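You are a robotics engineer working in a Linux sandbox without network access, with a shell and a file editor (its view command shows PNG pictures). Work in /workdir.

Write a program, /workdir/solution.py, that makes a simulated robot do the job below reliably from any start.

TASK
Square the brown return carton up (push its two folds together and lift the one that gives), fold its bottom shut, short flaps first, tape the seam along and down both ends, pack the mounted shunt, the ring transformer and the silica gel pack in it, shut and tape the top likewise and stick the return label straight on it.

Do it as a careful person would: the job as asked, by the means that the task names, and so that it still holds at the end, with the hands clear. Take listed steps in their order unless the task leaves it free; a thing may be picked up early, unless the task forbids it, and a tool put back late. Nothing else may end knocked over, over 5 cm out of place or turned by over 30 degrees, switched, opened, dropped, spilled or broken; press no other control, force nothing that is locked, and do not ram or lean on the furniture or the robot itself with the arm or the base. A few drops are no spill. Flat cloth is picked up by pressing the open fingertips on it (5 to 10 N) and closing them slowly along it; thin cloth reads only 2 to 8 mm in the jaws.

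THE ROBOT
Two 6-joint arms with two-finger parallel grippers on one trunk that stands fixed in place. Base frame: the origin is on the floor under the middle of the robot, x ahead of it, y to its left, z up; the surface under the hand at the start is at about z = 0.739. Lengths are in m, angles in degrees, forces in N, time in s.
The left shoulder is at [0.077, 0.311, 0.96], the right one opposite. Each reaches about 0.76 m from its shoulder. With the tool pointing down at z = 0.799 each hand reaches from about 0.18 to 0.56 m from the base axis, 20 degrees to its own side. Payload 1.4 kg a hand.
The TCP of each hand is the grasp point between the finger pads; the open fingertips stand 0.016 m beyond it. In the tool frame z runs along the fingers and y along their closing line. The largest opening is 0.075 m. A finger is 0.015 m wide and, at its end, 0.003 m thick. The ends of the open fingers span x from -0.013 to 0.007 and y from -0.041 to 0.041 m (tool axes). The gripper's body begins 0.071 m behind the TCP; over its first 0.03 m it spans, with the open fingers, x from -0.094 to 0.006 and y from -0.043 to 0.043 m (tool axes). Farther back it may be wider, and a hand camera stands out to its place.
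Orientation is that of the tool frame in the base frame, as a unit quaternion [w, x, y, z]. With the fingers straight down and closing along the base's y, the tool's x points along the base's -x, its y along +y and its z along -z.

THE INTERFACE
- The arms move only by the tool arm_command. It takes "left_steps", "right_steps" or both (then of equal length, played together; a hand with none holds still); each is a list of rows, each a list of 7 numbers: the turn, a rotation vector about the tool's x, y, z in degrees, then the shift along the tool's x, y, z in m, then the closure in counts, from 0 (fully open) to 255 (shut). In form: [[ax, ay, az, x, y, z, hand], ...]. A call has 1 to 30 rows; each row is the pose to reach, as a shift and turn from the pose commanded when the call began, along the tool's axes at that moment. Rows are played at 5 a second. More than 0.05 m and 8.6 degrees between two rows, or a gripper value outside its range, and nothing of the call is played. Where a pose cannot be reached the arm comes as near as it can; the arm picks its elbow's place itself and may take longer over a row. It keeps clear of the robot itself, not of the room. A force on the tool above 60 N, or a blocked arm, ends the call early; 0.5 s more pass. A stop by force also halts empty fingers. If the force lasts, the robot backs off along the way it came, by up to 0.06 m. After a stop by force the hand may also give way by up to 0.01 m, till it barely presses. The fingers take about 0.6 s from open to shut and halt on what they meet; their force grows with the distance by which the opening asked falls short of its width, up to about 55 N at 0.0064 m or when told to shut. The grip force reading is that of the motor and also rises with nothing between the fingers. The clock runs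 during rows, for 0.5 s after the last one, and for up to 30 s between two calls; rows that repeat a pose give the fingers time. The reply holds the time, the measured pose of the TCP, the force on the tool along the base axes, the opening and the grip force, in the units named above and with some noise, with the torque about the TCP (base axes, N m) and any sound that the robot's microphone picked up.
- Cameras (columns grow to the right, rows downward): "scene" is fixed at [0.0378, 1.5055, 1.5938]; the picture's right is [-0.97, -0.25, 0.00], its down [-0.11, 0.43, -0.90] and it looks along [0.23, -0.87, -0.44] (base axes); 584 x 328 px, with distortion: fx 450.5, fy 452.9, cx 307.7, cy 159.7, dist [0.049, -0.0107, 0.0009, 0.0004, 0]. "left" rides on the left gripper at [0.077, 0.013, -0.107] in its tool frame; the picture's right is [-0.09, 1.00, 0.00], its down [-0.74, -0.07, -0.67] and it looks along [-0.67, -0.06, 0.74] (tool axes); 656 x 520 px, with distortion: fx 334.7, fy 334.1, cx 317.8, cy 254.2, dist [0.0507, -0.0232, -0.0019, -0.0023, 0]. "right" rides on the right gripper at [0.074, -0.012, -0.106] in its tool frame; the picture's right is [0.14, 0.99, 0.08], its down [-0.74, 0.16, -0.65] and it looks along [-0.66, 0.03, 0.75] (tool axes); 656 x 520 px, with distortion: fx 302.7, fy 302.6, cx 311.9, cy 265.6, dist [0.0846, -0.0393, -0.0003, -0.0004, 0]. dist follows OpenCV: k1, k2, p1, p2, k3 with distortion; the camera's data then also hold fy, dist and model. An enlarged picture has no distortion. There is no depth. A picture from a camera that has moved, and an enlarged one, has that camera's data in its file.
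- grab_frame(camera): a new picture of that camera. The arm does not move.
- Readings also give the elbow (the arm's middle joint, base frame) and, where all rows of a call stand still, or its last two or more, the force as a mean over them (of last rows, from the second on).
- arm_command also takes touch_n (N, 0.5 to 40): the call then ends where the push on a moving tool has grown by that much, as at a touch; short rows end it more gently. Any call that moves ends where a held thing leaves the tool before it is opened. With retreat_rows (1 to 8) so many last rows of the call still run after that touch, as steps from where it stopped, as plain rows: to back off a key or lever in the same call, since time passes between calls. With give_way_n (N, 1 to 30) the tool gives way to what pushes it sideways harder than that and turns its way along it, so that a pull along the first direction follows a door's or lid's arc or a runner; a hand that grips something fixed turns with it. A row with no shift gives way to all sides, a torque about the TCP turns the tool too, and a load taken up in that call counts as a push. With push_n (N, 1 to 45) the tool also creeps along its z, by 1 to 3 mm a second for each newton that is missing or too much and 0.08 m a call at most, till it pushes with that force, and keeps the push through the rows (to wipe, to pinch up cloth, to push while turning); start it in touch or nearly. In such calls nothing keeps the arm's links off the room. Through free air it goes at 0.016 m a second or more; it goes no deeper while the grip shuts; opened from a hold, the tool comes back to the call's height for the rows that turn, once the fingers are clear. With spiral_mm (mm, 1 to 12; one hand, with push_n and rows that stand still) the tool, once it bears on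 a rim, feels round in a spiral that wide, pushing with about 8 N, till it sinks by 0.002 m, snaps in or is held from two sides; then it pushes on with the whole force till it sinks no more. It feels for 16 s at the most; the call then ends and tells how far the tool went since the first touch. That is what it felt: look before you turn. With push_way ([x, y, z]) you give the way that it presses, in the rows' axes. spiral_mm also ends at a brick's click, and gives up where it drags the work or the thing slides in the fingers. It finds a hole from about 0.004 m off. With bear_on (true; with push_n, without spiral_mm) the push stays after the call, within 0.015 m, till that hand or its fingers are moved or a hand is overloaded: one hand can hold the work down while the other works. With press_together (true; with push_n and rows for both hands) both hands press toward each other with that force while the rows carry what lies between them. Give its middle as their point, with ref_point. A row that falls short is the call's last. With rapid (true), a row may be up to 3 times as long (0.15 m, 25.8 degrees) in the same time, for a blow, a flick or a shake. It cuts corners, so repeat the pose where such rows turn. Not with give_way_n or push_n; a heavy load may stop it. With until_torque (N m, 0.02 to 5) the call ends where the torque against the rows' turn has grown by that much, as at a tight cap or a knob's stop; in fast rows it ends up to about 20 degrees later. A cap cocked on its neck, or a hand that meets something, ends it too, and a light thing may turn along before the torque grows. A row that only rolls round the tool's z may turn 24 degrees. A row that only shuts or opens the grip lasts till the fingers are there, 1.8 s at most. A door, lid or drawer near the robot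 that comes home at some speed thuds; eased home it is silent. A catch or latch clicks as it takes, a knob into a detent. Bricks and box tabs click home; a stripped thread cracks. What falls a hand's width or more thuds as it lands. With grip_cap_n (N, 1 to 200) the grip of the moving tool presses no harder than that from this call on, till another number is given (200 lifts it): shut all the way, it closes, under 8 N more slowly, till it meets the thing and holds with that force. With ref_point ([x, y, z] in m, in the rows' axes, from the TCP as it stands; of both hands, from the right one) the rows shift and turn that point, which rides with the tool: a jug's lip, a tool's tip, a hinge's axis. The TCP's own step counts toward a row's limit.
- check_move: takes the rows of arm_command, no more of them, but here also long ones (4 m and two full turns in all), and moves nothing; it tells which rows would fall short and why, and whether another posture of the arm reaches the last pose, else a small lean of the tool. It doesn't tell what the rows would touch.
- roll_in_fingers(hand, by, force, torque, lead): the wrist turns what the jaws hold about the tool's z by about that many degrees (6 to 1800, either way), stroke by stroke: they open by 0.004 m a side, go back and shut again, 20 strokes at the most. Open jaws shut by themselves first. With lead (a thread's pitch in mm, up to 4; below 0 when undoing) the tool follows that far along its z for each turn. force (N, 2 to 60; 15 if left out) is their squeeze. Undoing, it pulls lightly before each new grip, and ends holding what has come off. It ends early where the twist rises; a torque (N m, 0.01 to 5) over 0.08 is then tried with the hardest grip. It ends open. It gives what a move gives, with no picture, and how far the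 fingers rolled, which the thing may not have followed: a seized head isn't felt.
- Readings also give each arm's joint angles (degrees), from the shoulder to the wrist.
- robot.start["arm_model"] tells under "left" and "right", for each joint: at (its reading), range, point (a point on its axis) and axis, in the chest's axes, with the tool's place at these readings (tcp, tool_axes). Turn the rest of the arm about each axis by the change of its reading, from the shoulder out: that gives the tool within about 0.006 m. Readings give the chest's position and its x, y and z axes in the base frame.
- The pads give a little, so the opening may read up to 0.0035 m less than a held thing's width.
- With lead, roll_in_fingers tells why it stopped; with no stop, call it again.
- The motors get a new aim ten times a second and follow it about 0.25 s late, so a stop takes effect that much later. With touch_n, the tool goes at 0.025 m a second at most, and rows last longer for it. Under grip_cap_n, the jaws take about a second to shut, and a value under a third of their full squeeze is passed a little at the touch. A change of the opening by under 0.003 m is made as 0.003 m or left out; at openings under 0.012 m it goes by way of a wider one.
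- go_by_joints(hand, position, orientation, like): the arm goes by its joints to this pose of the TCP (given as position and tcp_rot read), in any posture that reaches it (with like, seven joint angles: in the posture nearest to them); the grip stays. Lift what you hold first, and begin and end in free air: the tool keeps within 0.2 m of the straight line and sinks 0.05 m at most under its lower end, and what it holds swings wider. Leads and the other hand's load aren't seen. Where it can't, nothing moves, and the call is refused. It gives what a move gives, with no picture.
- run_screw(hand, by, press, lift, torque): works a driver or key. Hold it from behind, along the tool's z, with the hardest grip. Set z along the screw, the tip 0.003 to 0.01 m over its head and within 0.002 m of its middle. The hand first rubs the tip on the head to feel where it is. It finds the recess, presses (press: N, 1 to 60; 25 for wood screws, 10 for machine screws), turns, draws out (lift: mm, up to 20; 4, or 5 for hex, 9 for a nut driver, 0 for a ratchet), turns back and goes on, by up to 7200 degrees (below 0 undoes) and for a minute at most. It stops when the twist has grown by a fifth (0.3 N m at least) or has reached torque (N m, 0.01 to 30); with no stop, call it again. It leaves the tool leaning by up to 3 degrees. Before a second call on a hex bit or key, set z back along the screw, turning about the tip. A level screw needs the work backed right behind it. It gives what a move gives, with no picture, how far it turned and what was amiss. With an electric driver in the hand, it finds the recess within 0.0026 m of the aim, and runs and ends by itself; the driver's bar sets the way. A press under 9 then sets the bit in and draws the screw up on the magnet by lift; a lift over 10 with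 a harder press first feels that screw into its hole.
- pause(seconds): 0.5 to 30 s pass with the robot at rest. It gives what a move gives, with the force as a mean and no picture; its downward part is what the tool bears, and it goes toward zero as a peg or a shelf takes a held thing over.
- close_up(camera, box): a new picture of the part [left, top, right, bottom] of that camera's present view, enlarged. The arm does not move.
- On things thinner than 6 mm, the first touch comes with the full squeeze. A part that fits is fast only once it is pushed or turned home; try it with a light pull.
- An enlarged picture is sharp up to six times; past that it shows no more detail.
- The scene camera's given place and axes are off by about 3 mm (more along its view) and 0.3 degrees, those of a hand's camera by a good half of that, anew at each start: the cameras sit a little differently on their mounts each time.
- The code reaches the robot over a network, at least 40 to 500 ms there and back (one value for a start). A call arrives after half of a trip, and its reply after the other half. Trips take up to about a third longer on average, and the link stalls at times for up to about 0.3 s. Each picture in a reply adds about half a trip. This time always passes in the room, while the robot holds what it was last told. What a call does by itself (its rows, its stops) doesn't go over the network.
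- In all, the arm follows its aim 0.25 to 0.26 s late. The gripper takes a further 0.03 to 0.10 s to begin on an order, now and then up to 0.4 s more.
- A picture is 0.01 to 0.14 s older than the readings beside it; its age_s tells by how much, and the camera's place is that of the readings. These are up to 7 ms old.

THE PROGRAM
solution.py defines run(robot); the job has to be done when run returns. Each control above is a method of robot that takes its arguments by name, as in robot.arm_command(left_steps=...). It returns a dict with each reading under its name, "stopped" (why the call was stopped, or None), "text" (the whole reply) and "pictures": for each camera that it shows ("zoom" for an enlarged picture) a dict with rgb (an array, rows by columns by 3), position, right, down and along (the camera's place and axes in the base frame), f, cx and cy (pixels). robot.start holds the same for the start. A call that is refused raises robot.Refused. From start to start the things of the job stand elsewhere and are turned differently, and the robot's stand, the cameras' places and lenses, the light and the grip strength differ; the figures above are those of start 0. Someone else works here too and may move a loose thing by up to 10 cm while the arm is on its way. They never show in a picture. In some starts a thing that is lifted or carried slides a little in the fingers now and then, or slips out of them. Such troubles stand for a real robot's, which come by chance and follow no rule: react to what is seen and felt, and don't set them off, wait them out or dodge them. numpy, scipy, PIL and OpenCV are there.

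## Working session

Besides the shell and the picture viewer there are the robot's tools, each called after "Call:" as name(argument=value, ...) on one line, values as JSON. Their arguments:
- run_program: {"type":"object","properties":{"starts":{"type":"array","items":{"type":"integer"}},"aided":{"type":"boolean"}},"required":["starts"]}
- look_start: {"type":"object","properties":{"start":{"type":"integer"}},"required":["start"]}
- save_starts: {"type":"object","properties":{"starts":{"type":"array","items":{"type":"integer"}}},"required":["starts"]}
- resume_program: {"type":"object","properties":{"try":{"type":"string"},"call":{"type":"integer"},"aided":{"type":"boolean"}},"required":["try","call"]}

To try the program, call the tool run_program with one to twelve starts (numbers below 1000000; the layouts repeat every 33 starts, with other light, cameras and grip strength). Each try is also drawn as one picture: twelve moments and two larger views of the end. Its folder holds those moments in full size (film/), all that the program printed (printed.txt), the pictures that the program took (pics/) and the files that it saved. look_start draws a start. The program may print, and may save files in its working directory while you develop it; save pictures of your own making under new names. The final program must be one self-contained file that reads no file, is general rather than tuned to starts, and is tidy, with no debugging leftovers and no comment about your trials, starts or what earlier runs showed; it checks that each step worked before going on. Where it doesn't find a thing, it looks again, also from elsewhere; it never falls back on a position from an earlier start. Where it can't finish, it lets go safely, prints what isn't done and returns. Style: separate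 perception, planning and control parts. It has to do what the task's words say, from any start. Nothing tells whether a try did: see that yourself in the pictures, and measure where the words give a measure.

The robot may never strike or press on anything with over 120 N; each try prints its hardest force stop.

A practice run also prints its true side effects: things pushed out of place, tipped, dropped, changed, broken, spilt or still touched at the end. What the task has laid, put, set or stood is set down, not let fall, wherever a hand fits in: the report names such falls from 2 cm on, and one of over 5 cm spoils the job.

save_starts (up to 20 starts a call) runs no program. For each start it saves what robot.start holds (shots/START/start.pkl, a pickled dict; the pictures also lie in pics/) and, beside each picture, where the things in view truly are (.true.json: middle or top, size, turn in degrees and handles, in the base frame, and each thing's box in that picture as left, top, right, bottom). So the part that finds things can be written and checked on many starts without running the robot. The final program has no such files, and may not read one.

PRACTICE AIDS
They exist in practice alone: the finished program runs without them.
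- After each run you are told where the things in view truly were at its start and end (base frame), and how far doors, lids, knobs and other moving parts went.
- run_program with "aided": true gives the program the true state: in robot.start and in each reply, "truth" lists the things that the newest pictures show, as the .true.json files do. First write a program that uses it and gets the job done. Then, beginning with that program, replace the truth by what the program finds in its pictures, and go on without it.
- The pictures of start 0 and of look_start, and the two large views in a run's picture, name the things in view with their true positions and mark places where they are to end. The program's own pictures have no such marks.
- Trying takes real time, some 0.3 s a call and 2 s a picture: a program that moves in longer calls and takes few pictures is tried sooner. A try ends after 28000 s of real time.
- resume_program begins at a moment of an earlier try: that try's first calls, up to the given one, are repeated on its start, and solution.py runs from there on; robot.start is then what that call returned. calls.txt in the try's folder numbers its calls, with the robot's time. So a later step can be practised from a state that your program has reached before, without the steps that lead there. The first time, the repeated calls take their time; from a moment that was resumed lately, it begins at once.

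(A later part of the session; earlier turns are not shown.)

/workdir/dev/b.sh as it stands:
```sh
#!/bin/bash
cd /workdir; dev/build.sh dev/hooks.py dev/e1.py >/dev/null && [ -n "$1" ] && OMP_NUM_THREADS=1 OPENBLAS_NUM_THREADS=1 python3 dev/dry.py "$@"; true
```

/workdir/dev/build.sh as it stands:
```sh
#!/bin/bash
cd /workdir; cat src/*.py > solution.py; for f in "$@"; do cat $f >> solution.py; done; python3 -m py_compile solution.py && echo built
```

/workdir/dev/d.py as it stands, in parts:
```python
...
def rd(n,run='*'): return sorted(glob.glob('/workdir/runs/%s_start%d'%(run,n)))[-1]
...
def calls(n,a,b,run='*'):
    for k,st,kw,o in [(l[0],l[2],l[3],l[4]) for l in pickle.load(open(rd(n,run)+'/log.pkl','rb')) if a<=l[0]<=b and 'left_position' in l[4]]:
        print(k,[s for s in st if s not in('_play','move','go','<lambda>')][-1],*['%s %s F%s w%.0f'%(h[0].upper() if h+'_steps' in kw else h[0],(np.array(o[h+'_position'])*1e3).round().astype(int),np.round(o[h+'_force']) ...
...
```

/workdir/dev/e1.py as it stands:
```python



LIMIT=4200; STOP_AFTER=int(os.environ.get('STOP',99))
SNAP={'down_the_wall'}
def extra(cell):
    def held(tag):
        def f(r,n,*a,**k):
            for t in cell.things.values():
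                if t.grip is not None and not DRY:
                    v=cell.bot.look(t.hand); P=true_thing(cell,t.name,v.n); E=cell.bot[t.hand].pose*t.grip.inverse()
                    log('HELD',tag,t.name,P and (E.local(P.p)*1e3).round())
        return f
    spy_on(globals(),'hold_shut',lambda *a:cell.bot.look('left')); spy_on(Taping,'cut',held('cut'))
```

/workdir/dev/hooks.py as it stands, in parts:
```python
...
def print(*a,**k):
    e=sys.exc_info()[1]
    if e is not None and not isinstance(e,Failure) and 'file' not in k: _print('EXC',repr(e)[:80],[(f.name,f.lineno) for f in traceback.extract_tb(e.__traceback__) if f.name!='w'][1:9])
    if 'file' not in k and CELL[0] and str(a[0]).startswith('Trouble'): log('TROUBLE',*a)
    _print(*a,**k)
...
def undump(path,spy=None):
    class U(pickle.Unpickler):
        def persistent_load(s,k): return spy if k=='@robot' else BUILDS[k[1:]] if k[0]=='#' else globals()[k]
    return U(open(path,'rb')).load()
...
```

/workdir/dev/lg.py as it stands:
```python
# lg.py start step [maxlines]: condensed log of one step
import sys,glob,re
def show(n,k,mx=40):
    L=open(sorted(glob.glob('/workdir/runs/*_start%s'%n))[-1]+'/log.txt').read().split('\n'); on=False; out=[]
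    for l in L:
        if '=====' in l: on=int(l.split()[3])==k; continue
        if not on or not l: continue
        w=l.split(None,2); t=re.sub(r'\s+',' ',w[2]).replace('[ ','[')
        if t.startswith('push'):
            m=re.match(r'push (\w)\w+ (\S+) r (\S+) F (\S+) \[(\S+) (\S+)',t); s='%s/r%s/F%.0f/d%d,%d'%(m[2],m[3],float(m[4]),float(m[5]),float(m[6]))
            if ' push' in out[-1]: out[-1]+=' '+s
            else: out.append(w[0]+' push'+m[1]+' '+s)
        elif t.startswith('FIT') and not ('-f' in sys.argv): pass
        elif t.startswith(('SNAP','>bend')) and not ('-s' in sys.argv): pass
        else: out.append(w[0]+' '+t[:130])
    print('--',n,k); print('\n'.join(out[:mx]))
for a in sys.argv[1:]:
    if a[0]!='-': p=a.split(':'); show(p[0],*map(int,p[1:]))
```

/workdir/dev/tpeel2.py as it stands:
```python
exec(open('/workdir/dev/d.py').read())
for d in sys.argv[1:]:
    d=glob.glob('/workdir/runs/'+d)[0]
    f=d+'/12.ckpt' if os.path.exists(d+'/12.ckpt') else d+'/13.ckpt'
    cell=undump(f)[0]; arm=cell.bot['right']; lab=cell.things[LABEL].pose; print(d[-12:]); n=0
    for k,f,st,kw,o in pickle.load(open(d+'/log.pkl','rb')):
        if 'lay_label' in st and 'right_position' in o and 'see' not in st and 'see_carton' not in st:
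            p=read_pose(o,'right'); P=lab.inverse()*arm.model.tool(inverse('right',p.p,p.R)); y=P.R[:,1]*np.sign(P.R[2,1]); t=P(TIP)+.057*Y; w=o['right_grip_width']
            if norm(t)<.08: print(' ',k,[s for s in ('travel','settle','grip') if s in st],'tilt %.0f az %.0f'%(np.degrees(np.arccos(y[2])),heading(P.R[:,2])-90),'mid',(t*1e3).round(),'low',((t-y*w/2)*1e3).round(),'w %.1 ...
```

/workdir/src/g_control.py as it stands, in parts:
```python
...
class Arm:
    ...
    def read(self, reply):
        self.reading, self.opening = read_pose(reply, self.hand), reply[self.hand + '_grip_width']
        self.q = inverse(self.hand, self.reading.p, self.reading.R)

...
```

```bash
cd /workdir; sed -i "s#else d+'/13.ckpt'#else sorted(glob.glob(d+'/*.ckpt'))[-1]#" dev/tpeel2.py; python3 dev/tpeel2.py $(cd runs; ls -d 083_*) 2>&1 | awk '/start/{printf "\n%s ", $1} /grip/{printf "%s |", $0} ' | sed 's/  */ /g; s/\[ /[/g; s/low \[[^]]*\]//g' | cut -c1-150; echo; grep -h "GRIP left\|WEIGHT" runs/083*/log.txt | cut -d' ' -f3- | tr '\n' ';'; python3 dev/lg.py 166:1; grep -h "None" runs/083*/log.txt | cut -d' ' -f3-5 | sort | uniq -c; python3 - <<'EOF'
exec(open('/workdir/dev/d.py').read())
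calls(166,66,76)
for n in (186,253,237):
    print(undump(rd(n)+'/3.ckpt')[2]['return label'])
EOF
```

```text
083_start161 90 ['grip'] tilt 19 az 10 mid [-0. 16. 10.]  w 0.3 x [0.99 0.16 -0.06] z [-0.17 0.93 -0.32] F [0. -2. 2.] |
083_start164 90 ['grip'] tilt 48 az -51 mid [0. 20. 21.]  w 0.3 x [-0.77 0.42 -0.48] z [0.64 0.52 -0.56] F [-1. 2. 1.] |
083_start166 110 ['grip'] tilt 48 az 15 mid [-1. 19. 21.]  w 0.2 x [0.98 0.11 -0.13] z [-0.17 0.66 -0.73] F [-1. 1. 2.] |
083_start170 75 ['grip'] tilt 27 az -54 mid [1. 19. 20.]  w 0.2 x [-0.64 0.69 -0.35] z [0.77 0.57 -0.29] F [-0. 0. -1.] |
083_start173 86 ['grip'] tilt 30 az -44 mid [-2. 16. 7.]  w 0.2 x [-0.77 0.55 -0.32] z [0.64 0.67 -0.38] F [2. 3. -0.] |
083_start176 76 ['grip'] tilt 48 az 14 mid [1. 20. 19.]  w 0.4 x [0.99 0.1 -0.13] z [-0.17 0.66 -0.73] F [1. 1. 2.] |
083_start186 90 ['grip'] tilt 48 az -61 mid [1. 21. 18.]  w 0.4 x [-0.7 0.57 -0.44] z [0.7 0.39 -0.6 ] F [0. 1. 2.] |
083_start191 89 ['grip'] tilt 48 az -51 mid [1. 19. 20.]  w 0.3 x [-0.76 0.42 -0.49] z [0.64 0.51 -0.57] F [-2. -2. 4.] |
083_start193 95 ['grip'] tilt 19 az 11 mid [1. 16. 10.]  w 0.4 x [0.98 0.17 -0.05] z [-0.17 0.93 -0.32] F [1. -2. 2.] |
083_start218 91 ['grip'] tilt 19 az -42 mid [2. 16. 10.]  w 0.1 x [-0.76 0.61 -0.22] z [0.64 0.73 -0.24] F [-0. -1. 0.] |
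083_start237 88 ['grip'] tilt 48 az -51 mid [-0. 20. 19.]  w 0.2 x [-0.77 0.42 -0.49] z [0.64 0.52 -0.56] F [-1. 0. 1.] |
083_start253 92 ['grip'] tilt 48 az -49 mid [1. 19. 20.]  w 0.3 x [-0.81 0.48 -0.33] z [0.56 0.49 -0.67] F [-1. -1. 3.] |

GRIP left 0.049;WEIGHT 0.5 left 4;GRIP left 0.055;WEIGHT 0.5 left 3;GRIP left 0.058;GRIP left 0.0495;WEIGHT 0.5 left 4;GRIP left 0.0576;WEIGHT 2.0 left -0;GRIP left 0.0496;WEIGHT 0.5 left 3;GRIP left 0.0486;WEIGHT 0.5 left -1;GRIP left 0.054;WEIGHT 0.5 left 3;GRIP left 0.0524;WEIGHT 0.5 left 1;GRIP left 0.0543;WEIGHT 1.9 left -3;-- 166 1
65 >pick silica gel pack
68 GLANCE silica gel pack [68] [0.633 0.364] -105 m 1.00 v 1.00 s 0.97 ERR [-0. 6.] -0.7
74 GRIP left 0.058
75 STOP stopped in row 9 (left hand): the held thing left the tool; the commanded pose is now the measured one
75 FAIL go a move was stopped: stopped in row 9 (left hand): the held thing left the tool; the commanded pose is now the measured one
75 FAIL pick a move was stopped: stopped in row 9 (left hand): the held thing left the tool; the commanded pose is now the measured o
75 TROUBLE Trouble while trying to silica: a move was stopped: stopped in row 9 (left hand): the held thing left the tool; the comman
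75 >let_go
85 CARTON [0.453 -0.011 0.754] yaw -121 up None op 2 fl [0 0 0 0 0 0 0 0]
87 FIND silica gel pack [87] [0.62 0.354] 67 m 1.00 v 1.00 s 0.97 ERR [-1. 4.] -1.3
87 >pick silica gel pack
90 GLANCE silica gel pack [90] [0.62 0.352] 66 m 1.00 v 1.00 s 0.97 ERR [-1. 2.] -1.7
95 GRIP left 0.0495
96 WEIGHT 0.5 left 4
96 >put silica gel pack
97 >set_down silica gel pack
      1 CARTON [ 0.453
      1 FIND silica gel
      2 FLAT None
66 grip L [582 307 907] F[-2  1 -1] w75 r [ 454 -426  995] F[4 0 1] w0 
67 follow L [636 344 844] F[-5 -1  1] w75 r [ 454 -426  995] F[ 2  1 -1] w0 
69 pick L [636 348 772] F[1 0 2] w75 r [ 454 -426  995] F[4 1 0] w0 
70 settle L [634 350 773] F[ 6 -1 -3] w75 r [ 454 -426  995] F[ 3  0 -2] w0 
71 settle L [635 350 773] F[ 7 -1  0] w75 r [ 454 -426  995] F[ 3  0 -1] w0 
72 settle L [634 350 772] F[6 0 0] w75 r [ 454 -426  995] F[ 2  0 -2] w0 
73 grip L [635 350 772] F[ 9 -2  1] w58 r [ 454 -426  995] F[ 3  1 -1] w0 
74 pause l [635 350 772] F[ 9 -2  1] w58 r [ 454 -426  995] F[2 1 0] w0 
75 pick L [632 349 839] F[0 0 0] w37 r [ 455 -425  994] F[ 0 -1  0] w0 
76 pause l [633 349 839] F[-5  0 -1] w16 r [ 455 -425  994] F[0 0 0] w0 
{'name': 'return label', 'centre': [0.35, -0.496, 0.896], 'size': [0.076, 0.114, 0.0], 'yaw': -82.0, 'tilt': 59, 'foot_top_z': [0.845, 0.947], 'n': 92}
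{'name': 'return label', 'centre': [0.369, -0.504, 0.893], 'size': [0.076, 0.114, 0.0], 'yaw': -74.0, 'tilt': 58, 'foot_top_z': [0.841, 0.945], 'n': 94}
{'name': 'return label', 'centre': [0.38, -0.563, 0.889], 'size': [0.076, 0.114, 0.0], 'yaw': -84.0, 'tilt': 59, 'foot_top_z': [0.841, 0.936], 'n': 90}
```

```bash
cd /workdir && export OMP_NUM_THREADS=1; python3 dev/tf2.py t GUN,LABEL,SILICA,RING '07[68]_*,082_*'; python3 dev/tf2.py f GUN,LABEL,SILICA '078_*,082_*' 5
```

```text
tape gun 234 ok 231 match pct [0.7  0.76 0.86 0.95] err [3.5 8.1]
  missed [('082256', 56, 'f', 1.0), ('082256', 314, 'g', 0.8)]
  wrong []
return label 345 ok 123 match pct [0.67 0.72 0.81 0.86] err [ 5.9 11.3]
  missed [('076155', 1178, 'f', 0.6), ('082218', 795, 'f', 0.6), ('082237', 867, 'f', 0.7), ('082237', 871, 'f', 0.6), ('082237', 879, 'f', 0.7), ('082237', 885, 'f', 0.8), ('082237', 891, 'f', 0.9), ('082237', 905, 'f', 0.8), ('082237', 913, 'f', 0.9), ('082237', 919, 'f', 0.8), ('082237', 925, 'f', 0.9), ('082237', 937, 'f', 0.6), ('082237', 942, 'f', 0.7), ('082237', 955, 'f', 0.7), ('082237', 961, 'f', 0.7), ('082237', 973, 'f', 0.7), ('082237', 978, 'f', 0.7), ('082237', 983, 'f', 0.7), ('082237', 988, 'f', 0.8), ('082237', 994, 'f', 0.7), ('082237', 1000, 'f', 0.8), ('082237', 1012, 'f', 0.7), ('082237', 1017, 'f', 0.7), ('082237', 1022, 'f', 0.7), ('082237', 1033, 'f', 0.8), ('082237', 1039, 'f', 0.9), ('082237', 1053, 'f', 0.7), ('082237', 1058, 'f', 0.7), ('082237', 1068, 'f', 0.8), ('082237', 1074, 'f', 0.7)]
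  wrong [('078193', 796, 0.6, 0.63, 0.056)]
silica gel pack 124 ok 110 match pct [0.9  0.92 0.97 0.99] err [4.8 9.9]
  missed [('076159', 79, 'g', 1.0), ('078191', 510, 'g', 1.0)]
  wrong []
ring transformer 139 ok 101 match pct [0.77 0.78 0.83 0.84] err [3.9 7.6]
  missed []
  wrong []
tape gun 100 false 1 [('082237', 913, 0.66, 0.41, array([ 0.33, -0.19]))]
return label 100 false 0 []
silica gel pack 77 false 0 []
```

```bash
cd /workdir && cat dev/all.sh; dev/b.sh; timeout 575 dev/all.sh > /tmp/all_out.txt 2>&1; grep -c DONE /tmp/all_out.txt; grep -v "DONE\|^real\|^robot" /tmp/all_out.txt | head -20
```

```text
#!/bin/bash
# dry run on the given layouts (default all), two at a time; prints only troubles
cd /workdir; dev/b.sh; export OMP_NUM_THREADS=1 OPENBLAS_NUM_THREADS=1
echo ${@:-$(seq 0 32)} | xargs -n1 -P2 sh -c 'python3 dev/dry.py $0 2>&1 | grep -v "^real" | sed "s/Trouble while trying to //; s/robot t //" | uniq | tr "\n" " " | cut -c1-330' | sed 's/^-- //' | sort -n > /tmp/all.txt
grep -E '^[0-9]+ DONE' /tmp/all.txt | sed 's/ DONE /:/' | tr -d '\n'; echo; grep -vE '^[0-9]+ DONE' /tmp/all.txt
0
0:1582 1:1478 2:1497 3:1513 4:1506 5:1658 6:1568 7:1484 8:1584 9:1571 10:1476 11:1511 12:1527 13:1531 14:1589 15:1489 16:1531 17:1480 18:1506 19:1570 20:1589 21:1502 22:1494 23:1566 24:1542 25:1491 26:1598 27:1630 28:1565 29:1536 30:1446 31:1615 32:1544 
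```

Call:
run_program(starts=[264,265,266,267,268,269,270,271,272,273,274,285], aided=true)

```text
start 264: the program ran to its end; ended at 1924 s after 846 calls; force stops 0; side effects: none; picture: runs/084_start264/film.png
truly, at the start (base frame, m): brown return carton middle [0.42, -0.001, 0.74], turned -33.0 degrees; mounted shunt middle [0.651, 0.199, 0.755], turned 91.0 degrees; brown return carton inside top [0.393, -0.042, 0.817], turned -33.0 degrees; ring transformer middle [0.551, 0.141, 0.758], turned -12.0 degrees; silica gel pack middle [0.438, 0.328, 0.753], turned 167.0 degrees; return label middle [0.482, -0.637, 0.814], turned -76.0 degrees; brown return carton left bottom flap middle [0.341, -0.057, 0.747], turned to 0.0 degrees (shut 90.0, open 0.0); brown return carton front bottom flap middle [0.368, -0.079, 0.74], turned to 0.0 degrees (shut 90.0, open 0.0); brown return carton left wall middle [0.391, 0.018, 0.747], turned to 2.0 degrees (shut 90.0, open 0.0); brown return carton back bottom flap middle [0.493, -0.162, 0.75], turned to 0.0 degrees (shut 90.0, open 0.0); brown return carton back wall middle [0.545, -0.083, 0.75], turned to 178.0 degrees (shut 90.0, open 0.0); brown return carton left top flap middle [0.44, 0.093, 0.747], turned to 0.0 degrees (shut 90.0, open 0.0); brown return carton front top flap middle [0.472, 0.077, 0.74], turned to 0.0 degrees (shut 90.0, open 0.0); brown return carton back top flap middle [0.597, -0.005, 0.75], turned to 0.0 degrees (shut 90.0, open 0.0); red tape gun middle [0.46, -0.397, 0.768], turned -5.0 degrees; brown return carton right top flap middle [0.624, -0.028, 0.743], turned to -0.0 degrees (shut 90.0, open 0.0)
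truly, at the end (base frame, m): brown return carton middle [0.421, -0.11, 0.796], turned 152.0 degrees; return label middle [0.444, -0.069, 0.854], turned 61.0 degrees; red tape gun middle [0.465, -0.398, 0.768], turned -5.0 degrees; brown return carton front top flap middle [0.439, -0.076, 0.852], turned to 90.3 degrees (shut 90.0, open 0.0); label feeder middle [0.507, -0.631, 0.776], turned -76.0 degrees; brown return carton left top flap middle [0.519, -0.077, 0.846], turned to 92.7 degrees (shut 90.0, open 0.0); brown return carton right top flap middle [0.391, -0.004, 0.845], turned to 94.9 degrees (shut 90.0, open 0.0); brown return carton right wall middle [0.356, 0.013, 0.796], turned to 87.5 degrees (shut 90.0, open 0.0)
truly, parts that move: brown return carton left bottom flap turns from 90 (shut) to 0 (open) degrees: 0 at the start, 0 to 159.6 on the way, 89.7 at the end; brown return carton front bottom flap turns from 90 (shut) to 0 (open) degrees: 0 at the start, -2.6 to 90.4 on the way, 90 at the end; brown return carton left wall turns from 90 (shut) to 0 (open) degrees: 2 at the start, 2 to 135 on the way, 87.5 at the end; brown return carton back bottom flap turns from 90 (shut) to 0 (open) degrees: 0 at the start, -4 to 90.4 on the way, 90 at the end; brown return carton back wall turns from 90 (shut) to 0 (open) degrees: 178 at the start, 45 to 178 on the way, 92.5 at the end; brown return carton left top flap turns from 90 (shut) to 0 (open) degrees: 0 at the start, -3.6 to 153 on the way, 92.7 at the end; brown return carton front top flap turns from 90 (shut) to 0 (open) degrees: 0 at the start, -6.9 to 90.4 on the way, 90.3 at the end; brown return carton back top flap turns from 90 (shut) to 0 (open) degrees: 0 at the start, -7 to 90.4 on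 the way, 90.4 at the end
DONE
real 2762 cpu 115

start 265: the program ran to its end; ended at 2081 s after 880 calls; force stops 0; side effects: none; picture: runs/084_start265/film.png
truly, at the start (base frame, m): brown return carton middle [0.495, 0.048, 0.751], turned -122.0 degrees; mounted shunt middle [0.495, 0.327, 0.765], turned -120.0 degrees; brown return carton inside top [0.453, 0.074, 0.827], turned -122.0 degrees; ring transformer middle [0.4, 0.363, 0.766], turned 31.0 degrees; silica gel pack middle [0.637, 0.355, 0.762], turned -104.0 degrees; brown return carton back bottom flap middle [0.336, -0.03, 0.76], turned to 0.0 degrees (shut 90.0, open 0.0); brown return carton right bottom flap middle [0.321, -0.062, 0.753], turned to -0.0 degrees (shut 90.0, open 0.0); brown return carton back wall middle [0.416, -0.079, 0.76], turned to 178.0 degrees (shut 90.0, open 0.0); brown return carton front bottom flap middle [0.415, 0.098, 0.751], turned to 0.0 degrees (shut 90.0, open 0.0); brown return carton back top flap middle [0.496, -0.129, 0.76], turned to 0.0 degrees (shut 90.0, open 0.0); brown return carton left bottom flap middle [0.437, 0.125, 0.757], turned to 0.0 degrees (shut 90.0, open 0.0); brown return carton left wall middle [0.513, 0.078, 0.757], turned to 2.0 degrees (shut 90.0, open 0.0); brown return carton front top flap middle [0.575, -0.001, 0.751], turned to 0.0 degrees (shut 90.0, open 0.0); brown return carton left top flap middle [0.59, 0.031, 0.757], turned to 0.0 degrees (shut 90.0, open 0.0); red tape gun middle [0.493, -0.31, 0.778], turned 38.0 degrees
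truly, at the end (base frame, m): brown return carton middle [0.491, 0.018, 0.806], turned -26.0 degrees; return label middle [0.448, -0.077, 0.864], turned -117.0 degrees; label feeder middle [0.469, -0.49, 0.786], turned -136.0 degrees; brown return carton back wall middle [0.43, -0.123, 0.806], turned to 92.6 degrees (shut 90.0, open 0.0); red tape gun middle [0.512, -0.291, 0.778], turned 38.0 degrees; brown return carton back top flap middle [0.446, -0.088, 0.862], turned to 90.3 degrees (shut 90.0, open 0.0); brown return carton left top flap middle [0.394, -0.018, 0.854], turned to 95.4 degrees (shut 90.0, open 0.0); brown return carton right top flap middle [0.526, -0.086, 0.855], turned to 95.0 degrees (shut 90.0, open 0.0); brown return carton back bottom flap middle [0.446, -0.088, 0.751], turned to 90.0 degrees (shut 90.0, open 0.0); brown return carton left wall middle [0.359, -0.003, 0.806], turned to 87.4 degrees (shut 90.0, open 0.0); brown return carton front top flap middle [0.474, -0.016, 0.862], turned to 90.4 degrees (shut 90.0, open 0.0)
truly, parts that move: brown return carton back bottom flap turns from 90 (shut) to 0 (open) degrees: 0 at the start, -7.8 to 90.4 on the way, 90 at the end; brown return carton right bottom flap turns from 90 (shut) to 0 (open) degrees: -0 at the start, -0.5 to 152.1 on the way, 89.7 at the end; brown return carton back wall turns from 90 (shut) to 0 (open) degrees: 178 at the start, 45 to 178 on the way, 92.6 at the end; brown return carton front bottom flap turns from 90 (shut) to 0 (open) degrees: 0 at the start, -2.5 to 90.4 on the way, 90 at the end; brown return carton back top flap turns from 90 (shut) to 0 (open) degrees: 0 at the start, -8 to 90.5 on the way, 90.3 at the end; brown return carton left bottom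 flap turns from 90 (shut) to 0 (open) degrees: 0 at the start, 0 to 158.7 on the way, 89.7 at the end; brown return carton left wall turns from 90 (shut) to 0 (open) degrees: 2 at the start, 2 to 135 on the way, 87.4 at the end; brown return carton front top flap turns from 90 (shut) to 0 (open) degrees: 0 at the start, -6.7 to 90.5 on the way, 90.4 at the end
Trouble while trying to pack the silica gel pack: a move was stopped: stopped in row 4 (left hand): the held thing left the tool; the commanded pose is now the measured one.
Trouble while trying to stick the label on: the label is not on the carton.
DONE
real 2831 cpu 133

start 266: the program ran to its end; ended at 2083 s after 857 calls; force stops 0; side effects: none; picture: runs/084_start266/film.png
truly, at the start (base frame, m): brown return carton middle [0.445, 0.045, 0.744], turned -73.0 degrees; mounted shunt middle [0.462, 0.315, 0.758], turned 64.0 degrees; brown return carton inside top [0.397, 0.031, 0.82], turned -73.0 degrees; ring transformer middle [0.349, 0.304, 0.759], turned 77.0 degrees; silica gel pack middle [0.564, 0.262, 0.755], turned -129.0 degrees; return label middle [0.652, -0.476, 0.817], turned -81.0 degrees; brown return carton back bottom flap middle [0.398, -0.126, 0.753], turned to 0.0 degrees (shut 90.0, open 0.0); brown return carton front bottom flap middle [0.355, 0.018, 0.744], turned to 0.0 degrees (shut 90.0, open 0.0); brown return carton left bottom flap middle [0.349, 0.053, 0.75], turned to 0.0 degrees (shut 90.0, open 0.0); brown return carton left wall middle [0.435, 0.078, 0.75], turned to 2.0 degrees (shut 90.0, open 0.0); brown return carton left top flap middle [0.521, 0.104, 0.75], turned to 0.0 degrees (shut 90.0, open 0.0); brown return carton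 back wall middle [0.488, -0.099, 0.753], turned to 178.0 degrees (shut 90.0, open 0.0); brown return carton front top flap middle [0.535, 0.071, 0.744], turned to 0.0 degrees (shut 90.0, open 0.0); red tape gun middle [0.479, -0.32, 0.771], turned 48.0 degrees; brown return carton back top flap middle [0.578, -0.072, 0.753], turned to 0.0 degrees (shut 90.0, open 0.0)
truly, at the end (base frame, m): brown return carton middle [0.444, -0.109, 0.799], turned 153.0 degrees; return label middle [0.466, -0.059, 0.857], turned -118.0 degrees; red tape gun middle [0.481, -0.32, 0.771], turned 48.0 degrees; brown return carton front top flap middle [0.462, -0.075, 0.855], turned to 90.3 degrees (shut 90.0, open 0.0); brown return carton right top flap middle [0.411, -0.005, 0.847], turned to 96.2 degrees (shut 90.0, open 0.0); brown return carton left top flap middle [0.541, -0.074, 0.849], turned to 92.7 degrees (shut 90.0, open 0.0); brown return carton right wall middle [0.377, 0.011, 0.799], turned to 87.5 degrees (shut 90.0, open 0.0)
truly, parts that move: brown return carton back bottom flap turns from 90 (shut) to 0 (open) degrees: 0 at the start, -5.4 to 90.4 on the way, 90 at the end; brown return carton front bottom flap turns from 90 (shut) to 0 (open) degrees: 0 at the start, -2.8 to 90.3 on the way, 90 at the end; brown return carton left bottom flap turns from 90 (shut) to 0 (open) degrees: 0 at the start, 0 to 150.1 on the way, 89.7 at the end; brown return carton left wall turns from 90 (shut) to 0 (open) degrees: 2 at the start, 2 to 135 on the way, 87.5 at the end; brown return carton left top flap turns from 90 (shut) to 0 (open) degrees: 0 at the start, -3.7 to 152.8 on the way, 92.7 at the end; brown return carton back wall turns from 90 (shut) to 0 (open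) degrees: 178 at the start, 45 to 178 on the way, 92.5 at the end; brown return carton front top flap turns from 90 (shut) to 0 (open) degrees: 0 at the start, -7.3 to 90.4 on the way, 90.3 at the end; brown return carton back top flap turns from 90 (shut) to 0 (open) degrees: 0 at the start, -6 to 90.5 on the way, 90.4 at the end
Trouble while trying to pack the ring transformer: the ring transformer is not in the hand.
DONE
real 3099 cpu 129

start 267: the program ran to its end; ended at 2109 s after 847 calls; force stops 0; side effects: none; picture: runs/084_start267/film.png
truly, at the start (base frame, m): brown return carton middle [0.505, 0.269, 0.744], turned -86.0 degrees; mounted shunt middle [0.402, 0.467, 0.758], turned 83.0 degrees; brown return carton inside top [0.456, 0.266, 0.82], turned -86.0 degrees; ring transformer middle [0.269, 0.488, 0.761], turned 110.0 degrees; silica gel pack middle [0.557, 0.468, 0.756], turned 89.0 degrees; return label middle [0.609, -0.329, 0.817], turned -83.0 degrees; brown return carton right bottom flap middle [0.427, 0.079, 0.746], turned to -0.0 degrees (shut 90.0, open 0.0); brown return carton back bottom flap middle [0.421, 0.114, 0.753], turned to 0.0 degrees (shut 90.0, open 0.0); brown return carton left bottom flap middle [0.413, 0.298, 0.75], turned to 0.0 degrees (shut 90.0, open 0.0); brown return carton front bottom flap middle [0.412, 0.263, 0.744], turned to 0.0 degrees (shut 90.0, open 0.0); brown return carton back wall middle [0.515, 0.12, 0.753], turned to 178.0 degrees (shut 90.0, open 0.0); brown return carton left wall middle [0.503, 0.304, 0.75], turned to 2.0 degrees (shut 90.0, open 0.0); red tape gun middle [0.495, -0.192, 0.771], turned 34.0 degrees; brown return carton back top flap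 middle [0.608, 0.126, 0.753], turned to 0.0 degrees (shut 90.0, open 0.0); brown return carton left top flap middle [0.593, 0.31, 0.75], turned to 0.0 degrees (shut 90.0, open 0.0); brown return carton front top flap middle [0.599, 0.275, 0.744], turned to 0.0 degrees (shut 90.0, open 0.0)
truly, at the end (base frame, m): brown return carton middle [0.504, 0.133, 0.799], turned -27.0 degrees; brown return carton inside top [0.469, 0.065, 0.75], turned -27.0 degrees; return label middle [0.463, 0.041, 0.857], turned -117.0 degrees; brown return carton left top flap middle [0.407, 0.098, 0.848], turned to 94.7 degrees (shut 90.0, open 0.0); brown return carton left wall middle [0.372, 0.113, 0.799], turned to 87.5 degrees (shut 90.0, open 0.0); brown return carton front top flap middle [0.487, 0.099, 0.855], turned to 90.4 degrees (shut 90.0, open 0.0); red tape gun middle [0.492, -0.192, 0.771], turned 34.0 degrees; brown return carton back top flap middle [0.458, 0.027, 0.855], turned to 90.3 degrees (shut 90.0, open 0.0); label feeder middle [0.635, -0.326, 0.779], turned -83.0 degrees
truly, parts that move: brown return carton right bottom flap turns from 90 (shut) to 0 (open) degrees: -0 at the start, -0.4 to 155.6 on the way, 89.7 at the end; brown return carton back bottom flap turns from 90 (shut) to 0 (open) degrees: 0 at the start, -5.4 to 90.4 on the way, 90 at the end; brown return carton left bottom flap turns from 90 (shut) to 0 (open) degrees: 0 at the start, 0 to 158.3 on the way, 89.7 at the end; brown return carton front bottom flap turns from 90 (shut) to 0 (open) degrees: 0 at the start, -2.7 to 90.4 on the way, 90 at the end; brown return carton back wall turns from 90 (shut) to 0 (open) degrees: 178 at the start, 45 to 178 on the way, 92.5 at the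 end; brown return carton left wall turns from 90 (shut) to 0 (open) degrees: 2 at the start, 2 to 135 on the way, 87.5 at the end; brown return carton back top flap turns from 90 (shut) to 0 (open) degrees: 0 at the start, -7.1 to 90.4 on the way, 90.3 at the end; brown return carton left top flap turns from 90 (shut) to 0 (open) degrees: 0 at the start, -4.4 to 158.9 on the way, 94.7 at the end
DONE
real 3101 cpu 122

start 268: the program ran to its end; ended at 1773 s after 802 calls; force stops 0; side effects: none; picture: runs/084_start268/film.png
truly, at the start (base frame, m): brown return carton middle [0.449, 0.084, 0.747], turned -79.0 degrees; mounted shunt middle [0.529, 0.278, 0.76], turned 79.0 degrees; brown return carton inside top [0.4, 0.074, 0.823], turned -79.0 degrees; ring transformer middle [0.458, 0.356, 0.762], turned 175.0 degrees; silica gel pack middle [0.72, 0.2, 0.759], turned 60.0 degrees; return label middle [0.582, -0.502, 0.82], turned -98.0 degrees; brown return carton back bottom flap middle [0.386, -0.082, 0.756], turned to 0.0 degrees (shut 90.0, open 0.0); brown return carton front bottom flap middle [0.357, 0.065, 0.747], turned to 0.0 degrees (shut 90.0, open 0.0); brown return carton left bottom flap middle [0.354, 0.101, 0.753], turned to 0.0 degrees (shut 90.0, open 0.0); brown return carton back wall middle [0.478, -0.063, 0.756], turned to 178.0 degrees (shut 90.0, open 0.0); brown return carton left wall middle [0.442, 0.118, 0.753], turned to 2.0 degrees (shut 90.0, open 0.0); red tape gun middle [0.418, -0.29, 0.774], turned 10.0 degrees; brown return carton back top flap middle [0.57, -0.044, 0.756], turned to 0.0 degrees (shut 90.0, open 0.0); brown return carton front top flap middle [0.541, 0.103, 0.747],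 turned to 0.0 degrees (shut 90.0, open 0.0); brown return carton left top flap middle [0.53, 0.136, 0.753], turned to 0.0 degrees (shut 90.0, open 0.0)
truly, at the end (base frame, m): brown return carton middle [0.417, -0.118, 0.802], turned 150.0 degrees; return label middle [0.439, -0.07, 0.86], turned -122.0 degrees; red tape gun middle [0.42, -0.29, 0.774], turned 10.0 degrees; brown return carton front top flap middle [0.437, -0.085, 0.858], turned to 90.3 degrees (shut 90.0, open 0.0); brown return carton left top flap middle [0.516, -0.089, 0.851], turned to 94.0 degrees (shut 90.0, open 0.0); brown return carton right top flap middle [0.39, -0.011, 0.85], turned to 96.3 degrees (shut 90.0, open 0.0); label feeder middle [0.608, -0.506, 0.782], turned -98.0 degrees; brown return carton front bottom flap middle [0.437, -0.085, 0.747], turned to 90.0 degrees (shut 90.0, open 0.0); brown return carton right wall middle [0.357, 0.007, 0.802], turned to 87.4 degrees (shut 90.0, open 0.0); brown return carton back top flap middle [0.47, -0.015, 0.858], turned to 90.4 degrees (shut 90.0, open 0.0)
truly, parts that move: brown return carton back bottom flap turns from 90 (shut) to 0 (open) degrees: 0 at the start, -4.2 to 90.4 on the way, 90 at the end; brown return carton front bottom flap turns from 90 (shut) to 0 (open) degrees: 0 at the start, -2.6 to 90.4 on the way, 90 at the end; brown return carton left bottom flap turns from 90 (shut) to 0 (open) degrees: 0 at the start, 0 to 159.5 on the way, 89.7 at the end; brown return carton back wall turns from 90 (shut) to 0 (open) degrees: 178 at the start, 45 to 178 on the way, 92.6 at the end; brown return carton left wall turns from 90 (shut) to 0 (open) degrees: 2 at the start, 2 to 135 on the way, 87.4 at the end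; brown return carton back top flap turns from 90 (shut) to 0 (open) degrees: 0 at the start, -6.3 to 90.5 on the way, 90.4 at the end; brown return carton front top flap turns from 90 (shut) to 0 (open) degrees: 0 at the start, -7 to 90.4 on the way, 90.3 at the end; brown return carton left top flap turns from 90 (shut) to 0 (open) degrees: 0 at the start, -3.1 to 157.8 on the way, 94 at the end
DONE
real 2487 cpu 112

start 269: the program ran to its end; ended at 2261 s after 890 calls; force stops 0; side effects: none; picture: runs/084_start269/film.png
truly, at the start (base frame, m): brown return carton middle [0.467, 0.126, 0.744], turned -68.0 degrees; mounted shunt middle [0.417, 0.38, 0.757], turned 33.0 degrees; brown return carton inside top [0.421, 0.107, 0.82], turned -68.0 degrees; ring transformer middle [0.569, 0.372, 0.76], turned -101.0 degrees; silica gel pack middle [0.759, 0.108, 0.755], turned 42.0 degrees; return label middle [0.629, -0.458, 0.817], turned -85.0 degrees; brown return carton left bottom flap middle [0.37, 0.125, 0.75], turned to 0.0 degrees (shut 90.0, open 0.0); brown return carton back bottom flap middle [0.435, -0.048, 0.753], turned to 0.0 degrees (shut 90.0, open 0.0); brown return carton front bottom flap middle [0.38, 0.091, 0.744], turned to 0.0 degrees (shut 90.0, open 0.0); brown return carton right bottom flap middle [0.451, -0.08, 0.746], turned to -0.0 degrees (shut 90.0, open 0.0); brown return carton left wall middle [0.454, 0.158, 0.75], turned to 2.0 degrees (shut 90.0, open 0.0); brown return carton back wall middle [0.522, -0.014, 0.753], turned to 178.0 degrees (shut 90.0, open 0.0); brown return carton left top flap middle [0.538, 0.191, 0.75], turned to 0.0 degrees (shut 90.0, open 0.0); brown return carton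 front top flap middle [0.554, 0.16, 0.744], turned to 0.0 degrees (shut 90.0, open 0.0); brown return carton back top flap middle [0.609, 0.021, 0.753], turned to 0.0 degrees (shut 90.0, open 0.0)
truly, at the end (base frame, m): brown return carton middle [0.528, 0.024, 0.799], turned -29.0 degrees; return label middle [0.485, -0.077, 0.857], turned 60.0 degrees; brown return carton back wall middle [0.459, -0.113, 0.799], turned to 92.5 degrees (shut 90.0, open 0.0); brown return carton back top flap middle [0.478, -0.08, 0.855], turned to 90.3 degrees (shut 90.0, open 0.0); brown return carton left top flap middle [0.43, -0.007, 0.846], turned to 97.4 degrees (shut 90.0, open 0.0); brown return carton right top flap middle [0.557, -0.082, 0.849], turned to 93.3 degrees (shut 90.0, open 0.0)
truly, parts that move: brown return carton left bottom flap turns from 90 (shut) to 0 (open) degrees: 0 at the start, 0 to 154 on the way, 89.7 at the end; brown return carton back bottom flap turns from 90 (shut) to 0 (open) degrees: 0 at the start, -5.2 to 90.4 on the way, 90 at the end; brown return carton front bottom flap turns from 90 (shut) to 0 (open) degrees: 0 at the start, -2.8 to 90.4 on the way, 90 at the end; brown return carton right bottom flap turns from 90 (shut) to 0 (open) degrees: -0 at the start, -0.2 to 157.2 on the way, 89.7 at the end; brown return carton left wall turns from 90 (shut) to 0 (open) degrees: 2 at the start, 2 to 135 on the way, 87.5 at the end; brown return carton back wall turns from 90 (shut) to 0 (open) degrees: 178 at the start, 45 to 178 on the way, 92.5 at the end; brown return carton left top flap turns from 90 (shut) to 0 (open) degrees: 0 at the start, -4 to 163.2 on the way, 97.4 at the end; brown return carton front top flap turns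 from 90 (shut) to 0 (open) degrees: 0 at the start, -6.9 to 90.5 on the way, 90.4 at the end
Trouble while trying to put the tape gun back: a move was stopped: stopped in row 17 (right hand): the arm was blocked; the commanded pose is now the measured one.
DONE
real 3258 cpu 122

start 270: the program ran to its end; ended at 1939 s after 865 calls; force stops 0; side effects: none; picture: runs/084_start270/film.png
truly, at the start (base frame, m): brown return carton middle [0.528, 0.043, 0.746], turned -118.0 degrees; mounted shunt middle [0.541, 0.314, 0.758], turned -90.0 degrees; brown return carton inside top [0.485, 0.066, 0.823], turned -118.0 degrees; ring transformer middle [0.761, 0.179, 0.761], turned -79.0 degrees; silica gel pack middle [0.443, 0.252, 0.758], turned 95.0 degrees; return label middle [0.401, -0.562, 0.819], turned -84.0 degrees; brown return carton right bottom flap middle [0.363, -0.078, 0.748], turned to -0.0 degrees (shut 90.0, open 0.0); brown return carton back bottom flap middle [0.375, -0.046, 0.755], turned to 0.0 degrees (shut 90.0, open 0.0); brown return carton back wall middle [0.458, -0.089, 0.755], turned to 178.0 degrees (shut 90.0, open 0.0); brown return carton front bottom flap middle [0.446, 0.087, 0.746], turned to 0.0 degrees (shut 90.0, open 0.0); brown return carton back top flap middle [0.541, -0.133, 0.755], turned to 0.0 degrees (shut 90.0, open 0.0); brown return carton left bottom flap middle [0.465, 0.116, 0.752], turned to 0.0 degrees (shut 90.0, open 0.0); brown return carton left wall middle [0.545, 0.074, 0.752], turned to 2.0 degrees (shut 90.0, open 0.0); brown return carton front top flap middle [0.611, -0.001, 0.746], turned to 0.0 degrees (shut 90.0, open 0.0); red tape gun middle [0.495, -0.337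, 0.773], turned -24.0 degrees; brown return carton left top flap middle [0.624, 0.032, 0.752], turned to 0.0 degrees (shut 90.0, open 0.0)
truly, at the end (base frame, m): brown return carton middle [0.416, -0.101, 0.802], turned 150.0 degrees; return label middle [0.438, -0.065, 0.859], turned 59.0 degrees; label feeder middle [0.427, -0.559, 0.782], turned -84.0 degrees; red tape gun middle [0.495, -0.338, 0.773], turned -24.0 degrees; brown return carton front top flap middle [0.435, -0.068, 0.857], turned to 90.2 degrees (shut 90.0, open 0.0); brown return carton right top flap middle [0.389, 0.005, 0.85], turned to 95.2 degrees (shut 90.0, open 0.0); brown return carton right wall middle [0.355, 0.023, 0.802], turned to 88.2 degrees (shut 90.0, open 0.0); brown return carton left top flap middle [0.515, -0.071, 0.853], turned to 90.1 degrees (shut 90.0, open 0.0)
truly, parts that move: brown return carton right bottom flap turns from 90 (shut) to 0 (open) degrees: -0 at the start, -0.5 to 149 on the way, 89.7 at the end; brown return carton back bottom flap turns from 90 (shut) to 0 (open) degrees: 0 at the start, -5.1 to 90.4 on the way, 90 at the end; brown return carton back wall turns from 90 (shut) to 0 (open) degrees: 178 at the start, 45 to 178 on the way, 91.8 at the end; brown return carton front bottom flap turns from 90 (shut) to 0 (open) degrees: 0 at the start, -2.7 to 90.6 on the way, 90 at the end; brown return carton back top flap turns from 90 (shut) to 0 (open) degrees: 0 at the start, -6.3 to 90.4 on the way, 90.3 at the end; brown return carton left bottom flap turns from 90 (shut) to 0 (open) degrees: 0 at the start, 0 to 163.9 on the way, 89.7 at the end; brown return carton left wall turns from 90 (shut) to 0 (open) degrees: 2 at the start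, 2 to 135 on the way, 88.2 at the end; brown return carton front top flap turns from 90 (shut) to 0 (open) degrees: 0 at the start, -7.9 to 90.4 on the way, 90.2 at the end
DONE
real 2668 cpu 126

start 271: the program ran to its end; ended at 2229 s after 986 calls; force stops 0; side effects: none; picture: runs/084_start271/film.png
truly, at the start (base frame, m): brown return carton middle [0.359, 0.082, 0.746], turned -66.0 degrees; mounted shunt middle [0.357, 0.334, 0.761], turned 25.0 degrees; brown return carton inside top [0.313, 0.062, 0.823], turned -66.0 degrees; ring transformer middle [0.493, 0.416, 0.763], turned 19.0 degrees; silica gel pack middle [0.317, 0.413, 0.759], turned 34.0 degrees; return label middle [0.566, -0.429, 0.819], turned -83.0 degrees; brown return carton back bottom flap middle [0.334, -0.093, 0.755], turned to 0.0 degrees (shut 90.0, open 0.0); brown return carton front bottom flap middle [0.273, 0.044, 0.746], turned to 0.0 degrees (shut 90.0, open 0.0); brown return carton left bottom flap middle [0.262, 0.077, 0.753], turned to 0.0 degrees (shut 90.0, open 0.0); brown return carton back wall middle [0.42, -0.055, 0.755], turned to 178.0 degrees (shut 90.0, open 0.0); brown return carton left wall middle [0.344, 0.114, 0.753], turned to 2.0 degrees (shut 90.0, open 0.0); brown return carton back top flap middle [0.505, -0.017, 0.755], turned to 0.0 degrees (shut 90.0, open 0.0); brown return carton front top flap middle [0.444, 0.12, 0.746], turned to 0.0 degrees (shut 90.0, open 0.0); brown return carton left top flap middle [0.427, 0.151, 0.753], turned to 0.0 degrees (shut 90.0, open 0.0); red tape gun middle [0.456, -0.259, 0.773], turned 57.0 degrees
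truly, at the end (base frame, m): brown return carton middle [0.499, 0.105, 0.802], turned -26.0 degrees; return label middle [0.454, 0.014, 0.859], turned -117.0 degrees; red tape gun middle [0.456, -0.262, 0.773], turned 57.0 degrees; brown return carton left top flap middle [0.402, 0.068, 0.85], turned to 95.7 degrees (shut 90.0, open 0.0); brown return carton left wall middle [0.367, 0.082, 0.802], turned to 87.4 degrees (shut 90.0, open 0.0); label feeder middle [0.592, -0.425, 0.782], turned -83.0 degrees; brown return carton front top flap middle [0.482, 0.071, 0.857], turned to 90.4 degrees (shut 90.0, open 0.0); brown return carton back wall middle [0.438, -0.036, 0.802], turned to 92.6 degrees (shut 90.0, open 0.0)
truly, parts that move: brown return carton back bottom flap turns from 90 (shut) to 0 (open) degrees: 0 at the start, -4.7 to 90.4 on the way, 90 at the end; brown return carton front bottom flap turns from 90 (shut) to 0 (open) degrees: 0 at the start, -2.7 to 90.4 on the way, 90 at the end; brown return carton left bottom flap turns from 90 (shut) to 0 (open) degrees: 0 at the start, 0 to 151.8 on the way, 89.7 at the end; brown return carton back wall turns from 90 (shut) to 0 (open) degrees: 178 at the start, 45 to 178 on the way, 92.6 at the end; brown return carton left wall turns from 90 (shut) to 0 (open) degrees: 2 at the start, 2 to 135 on the way, 87.4 at the end; brown return carton back top flap turns from 90 (shut) to 0 (open) degrees: 0 at the start, -7.3 to 90.4 on the way, 90.3 at the end; brown return carton front top flap turns from 90 (shut) to 0 (open) degrees: 0 at the start, -6 to 90.5 on the way, 90.4 at the end; brown return carton left top flap turns from 90 (shut) to 0 (open) degrees: 0 at the start, -4.5 to 161.7 on the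 way, 95.7 at the end
Trouble while trying to tape the bottom: no tape comes off the roll.
Trouble while trying to pack the mounted shunt: a move was stopped: stopped in row 13 (left hand): the held thing left the tool; the commanded pose is now the measured one.
Trouble while trying to pack the mounted shunt: no arm can reach the mounted shunt.
Trouble while trying to pack the mounted shunt: the carton has moved.
The mounted shunt was set down in the carton, but is not seen clearly there.
DONE
real 3201 cpu 162

start 272: the program ran to its end; ended at 2321 s after 900 calls; force stops 0; side effects: none; picture: runs/084_start272/film.png
truly, at the start (base frame, m): brown return carton middle [0.34, 0.222, 0.748], turned -85.0 degrees; mounted shunt middle [0.295, 0.398, 0.762], turned 98.0 degrees; brown return carton inside top [0.29, 0.218, 0.825], turned -85.0 degrees; ring transformer middle [0.519, 0.259, 0.766], turned 90.0 degrees; silica gel pack middle [0.524, 0.377, 0.76], turned -118.0 degrees; return label middle [0.532, -0.313, 0.822], turned -53.0 degrees; brown return carton back bottom flap middle [0.258, 0.065, 0.757], turned to 0.0 degrees (shut 90.0, open 0.0); brown return carton back wall middle [0.352, 0.073, 0.757], turned to 178.0 degrees (shut 90.0, open 0.0); brown return carton left bottom flap middle [0.247, 0.25, 0.755], turned to 0.0 degrees (shut 90.0, open 0.0); brown return carton left wall middle [0.337, 0.257, 0.755], turned to 2.0 degrees (shut 90.0, open 0.0); brown return carton front bottom flap middle [0.246, 0.215, 0.748], turned to 0.0 degrees (shut 90.0, open 0.0); brown return carton back top flap middle [0.445, 0.08, 0.757], turned to 0.0 degrees (shut 90.0, open 0.0); brown return carton left top flap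 middle [0.427, 0.264, 0.755], turned to 0.0 degrees (shut 90.0, open 0.0); brown return carton front top flap middle [0.433, 0.23, 0.748], turned to 0.0 degrees (shut 90.0, open 0.0); red tape gun middle [0.575, -0.104, 0.775], turned 26.0 degrees
truly, at the end (base frame, m): brown return carton middle [0.429, 0.045, 0.804], turned 149.0 degrees; brown return carton inside top [0.468, 0.111, 0.754], turned 149.0 degrees; return label middle [0.455, 0.087, 0.861], turned 58.0 degrees; brown return carton right top flap middle [0.403, 0.151, 0.856], turned to 90.0 degrees (shut 90.0, open 0.0); brown return carton right wall middle [0.369, 0.169, 0.804], turned to 87.5 degrees (shut 90.0, open 0.0); brown return carton back top flap middle [0.482, 0.147, 0.859], turned to 90.3 degrees (shut 90.0, open 0.0); brown return carton back wall middle [0.502, 0.18, 0.804], turned to 92.5 degrees (shut 90.0, open 0.0); brown return carton front top flap middle [0.449, 0.077, 0.859], turned to 90.2 degrees (shut 90.0, open 0.0); label feeder middle [0.553, -0.298, 0.784], turned -52.0 degrees; brown return carton back bottom flap middle [0.482, 0.147, 0.748], turned to 90.0 degrees (shut 90.0, open 0.0); brown return carton left top flap middle [0.528, 0.073, 0.854], turned to 92.1 degrees (shut 90.0, open 0.0); brown return carton front bottom flap middle [0.449, 0.077, 0.748], turned to 90.0 degrees (shut 90.0, open 0.0)
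truly, parts that move: brown return carton back bottom flap turns from 90 (shut) to 0 (open) degrees: 0 at the start, -4.3 to 90.3 on the way, 90 at the end; brown return carton back wall turns from 90 (shut) to 0 (open) degrees: 178 at the start, 45 to 178 on the way, 92.5 at the end; brown return carton left bottom flap turns from 90 (shut) to 0 (open) degrees: 0 at the start, 0 to 154.7 on the way, 89.7 at the end; brown return carton left wall turns from 90 (shut) to 0 (open) degrees: 2 at the start, 2 to 135 on the way, 87.5 at the end; brown return carton front bottom flap turns from 90 (shut) to 0 (open) degrees: 0 at the start, -2.6 to 90.4 on the way, 90 at the end; brown return carton back top flap turns from 90 (shut) to 0 (open) degrees: 0 at the start, -6.7 to 90.3 on the way, 90.3 at the end; brown return carton left top flap turns from 90 (shut) to 0 (open) degrees: 0 at the start, -4.7 to 151.9 on the way, 92.1 at the end; brown return carton front top flap turns from 90 (shut) to 0 (open) degrees: 0 at the start, -7.5 to 90.4 on the way, 90.2 at the end
DONE
real 3304 cpu 132

start 273: the program ran to its end; ended at 2380 s after 922 calls; force stops 0; side effects: none; picture: runs/084_start273/film.png
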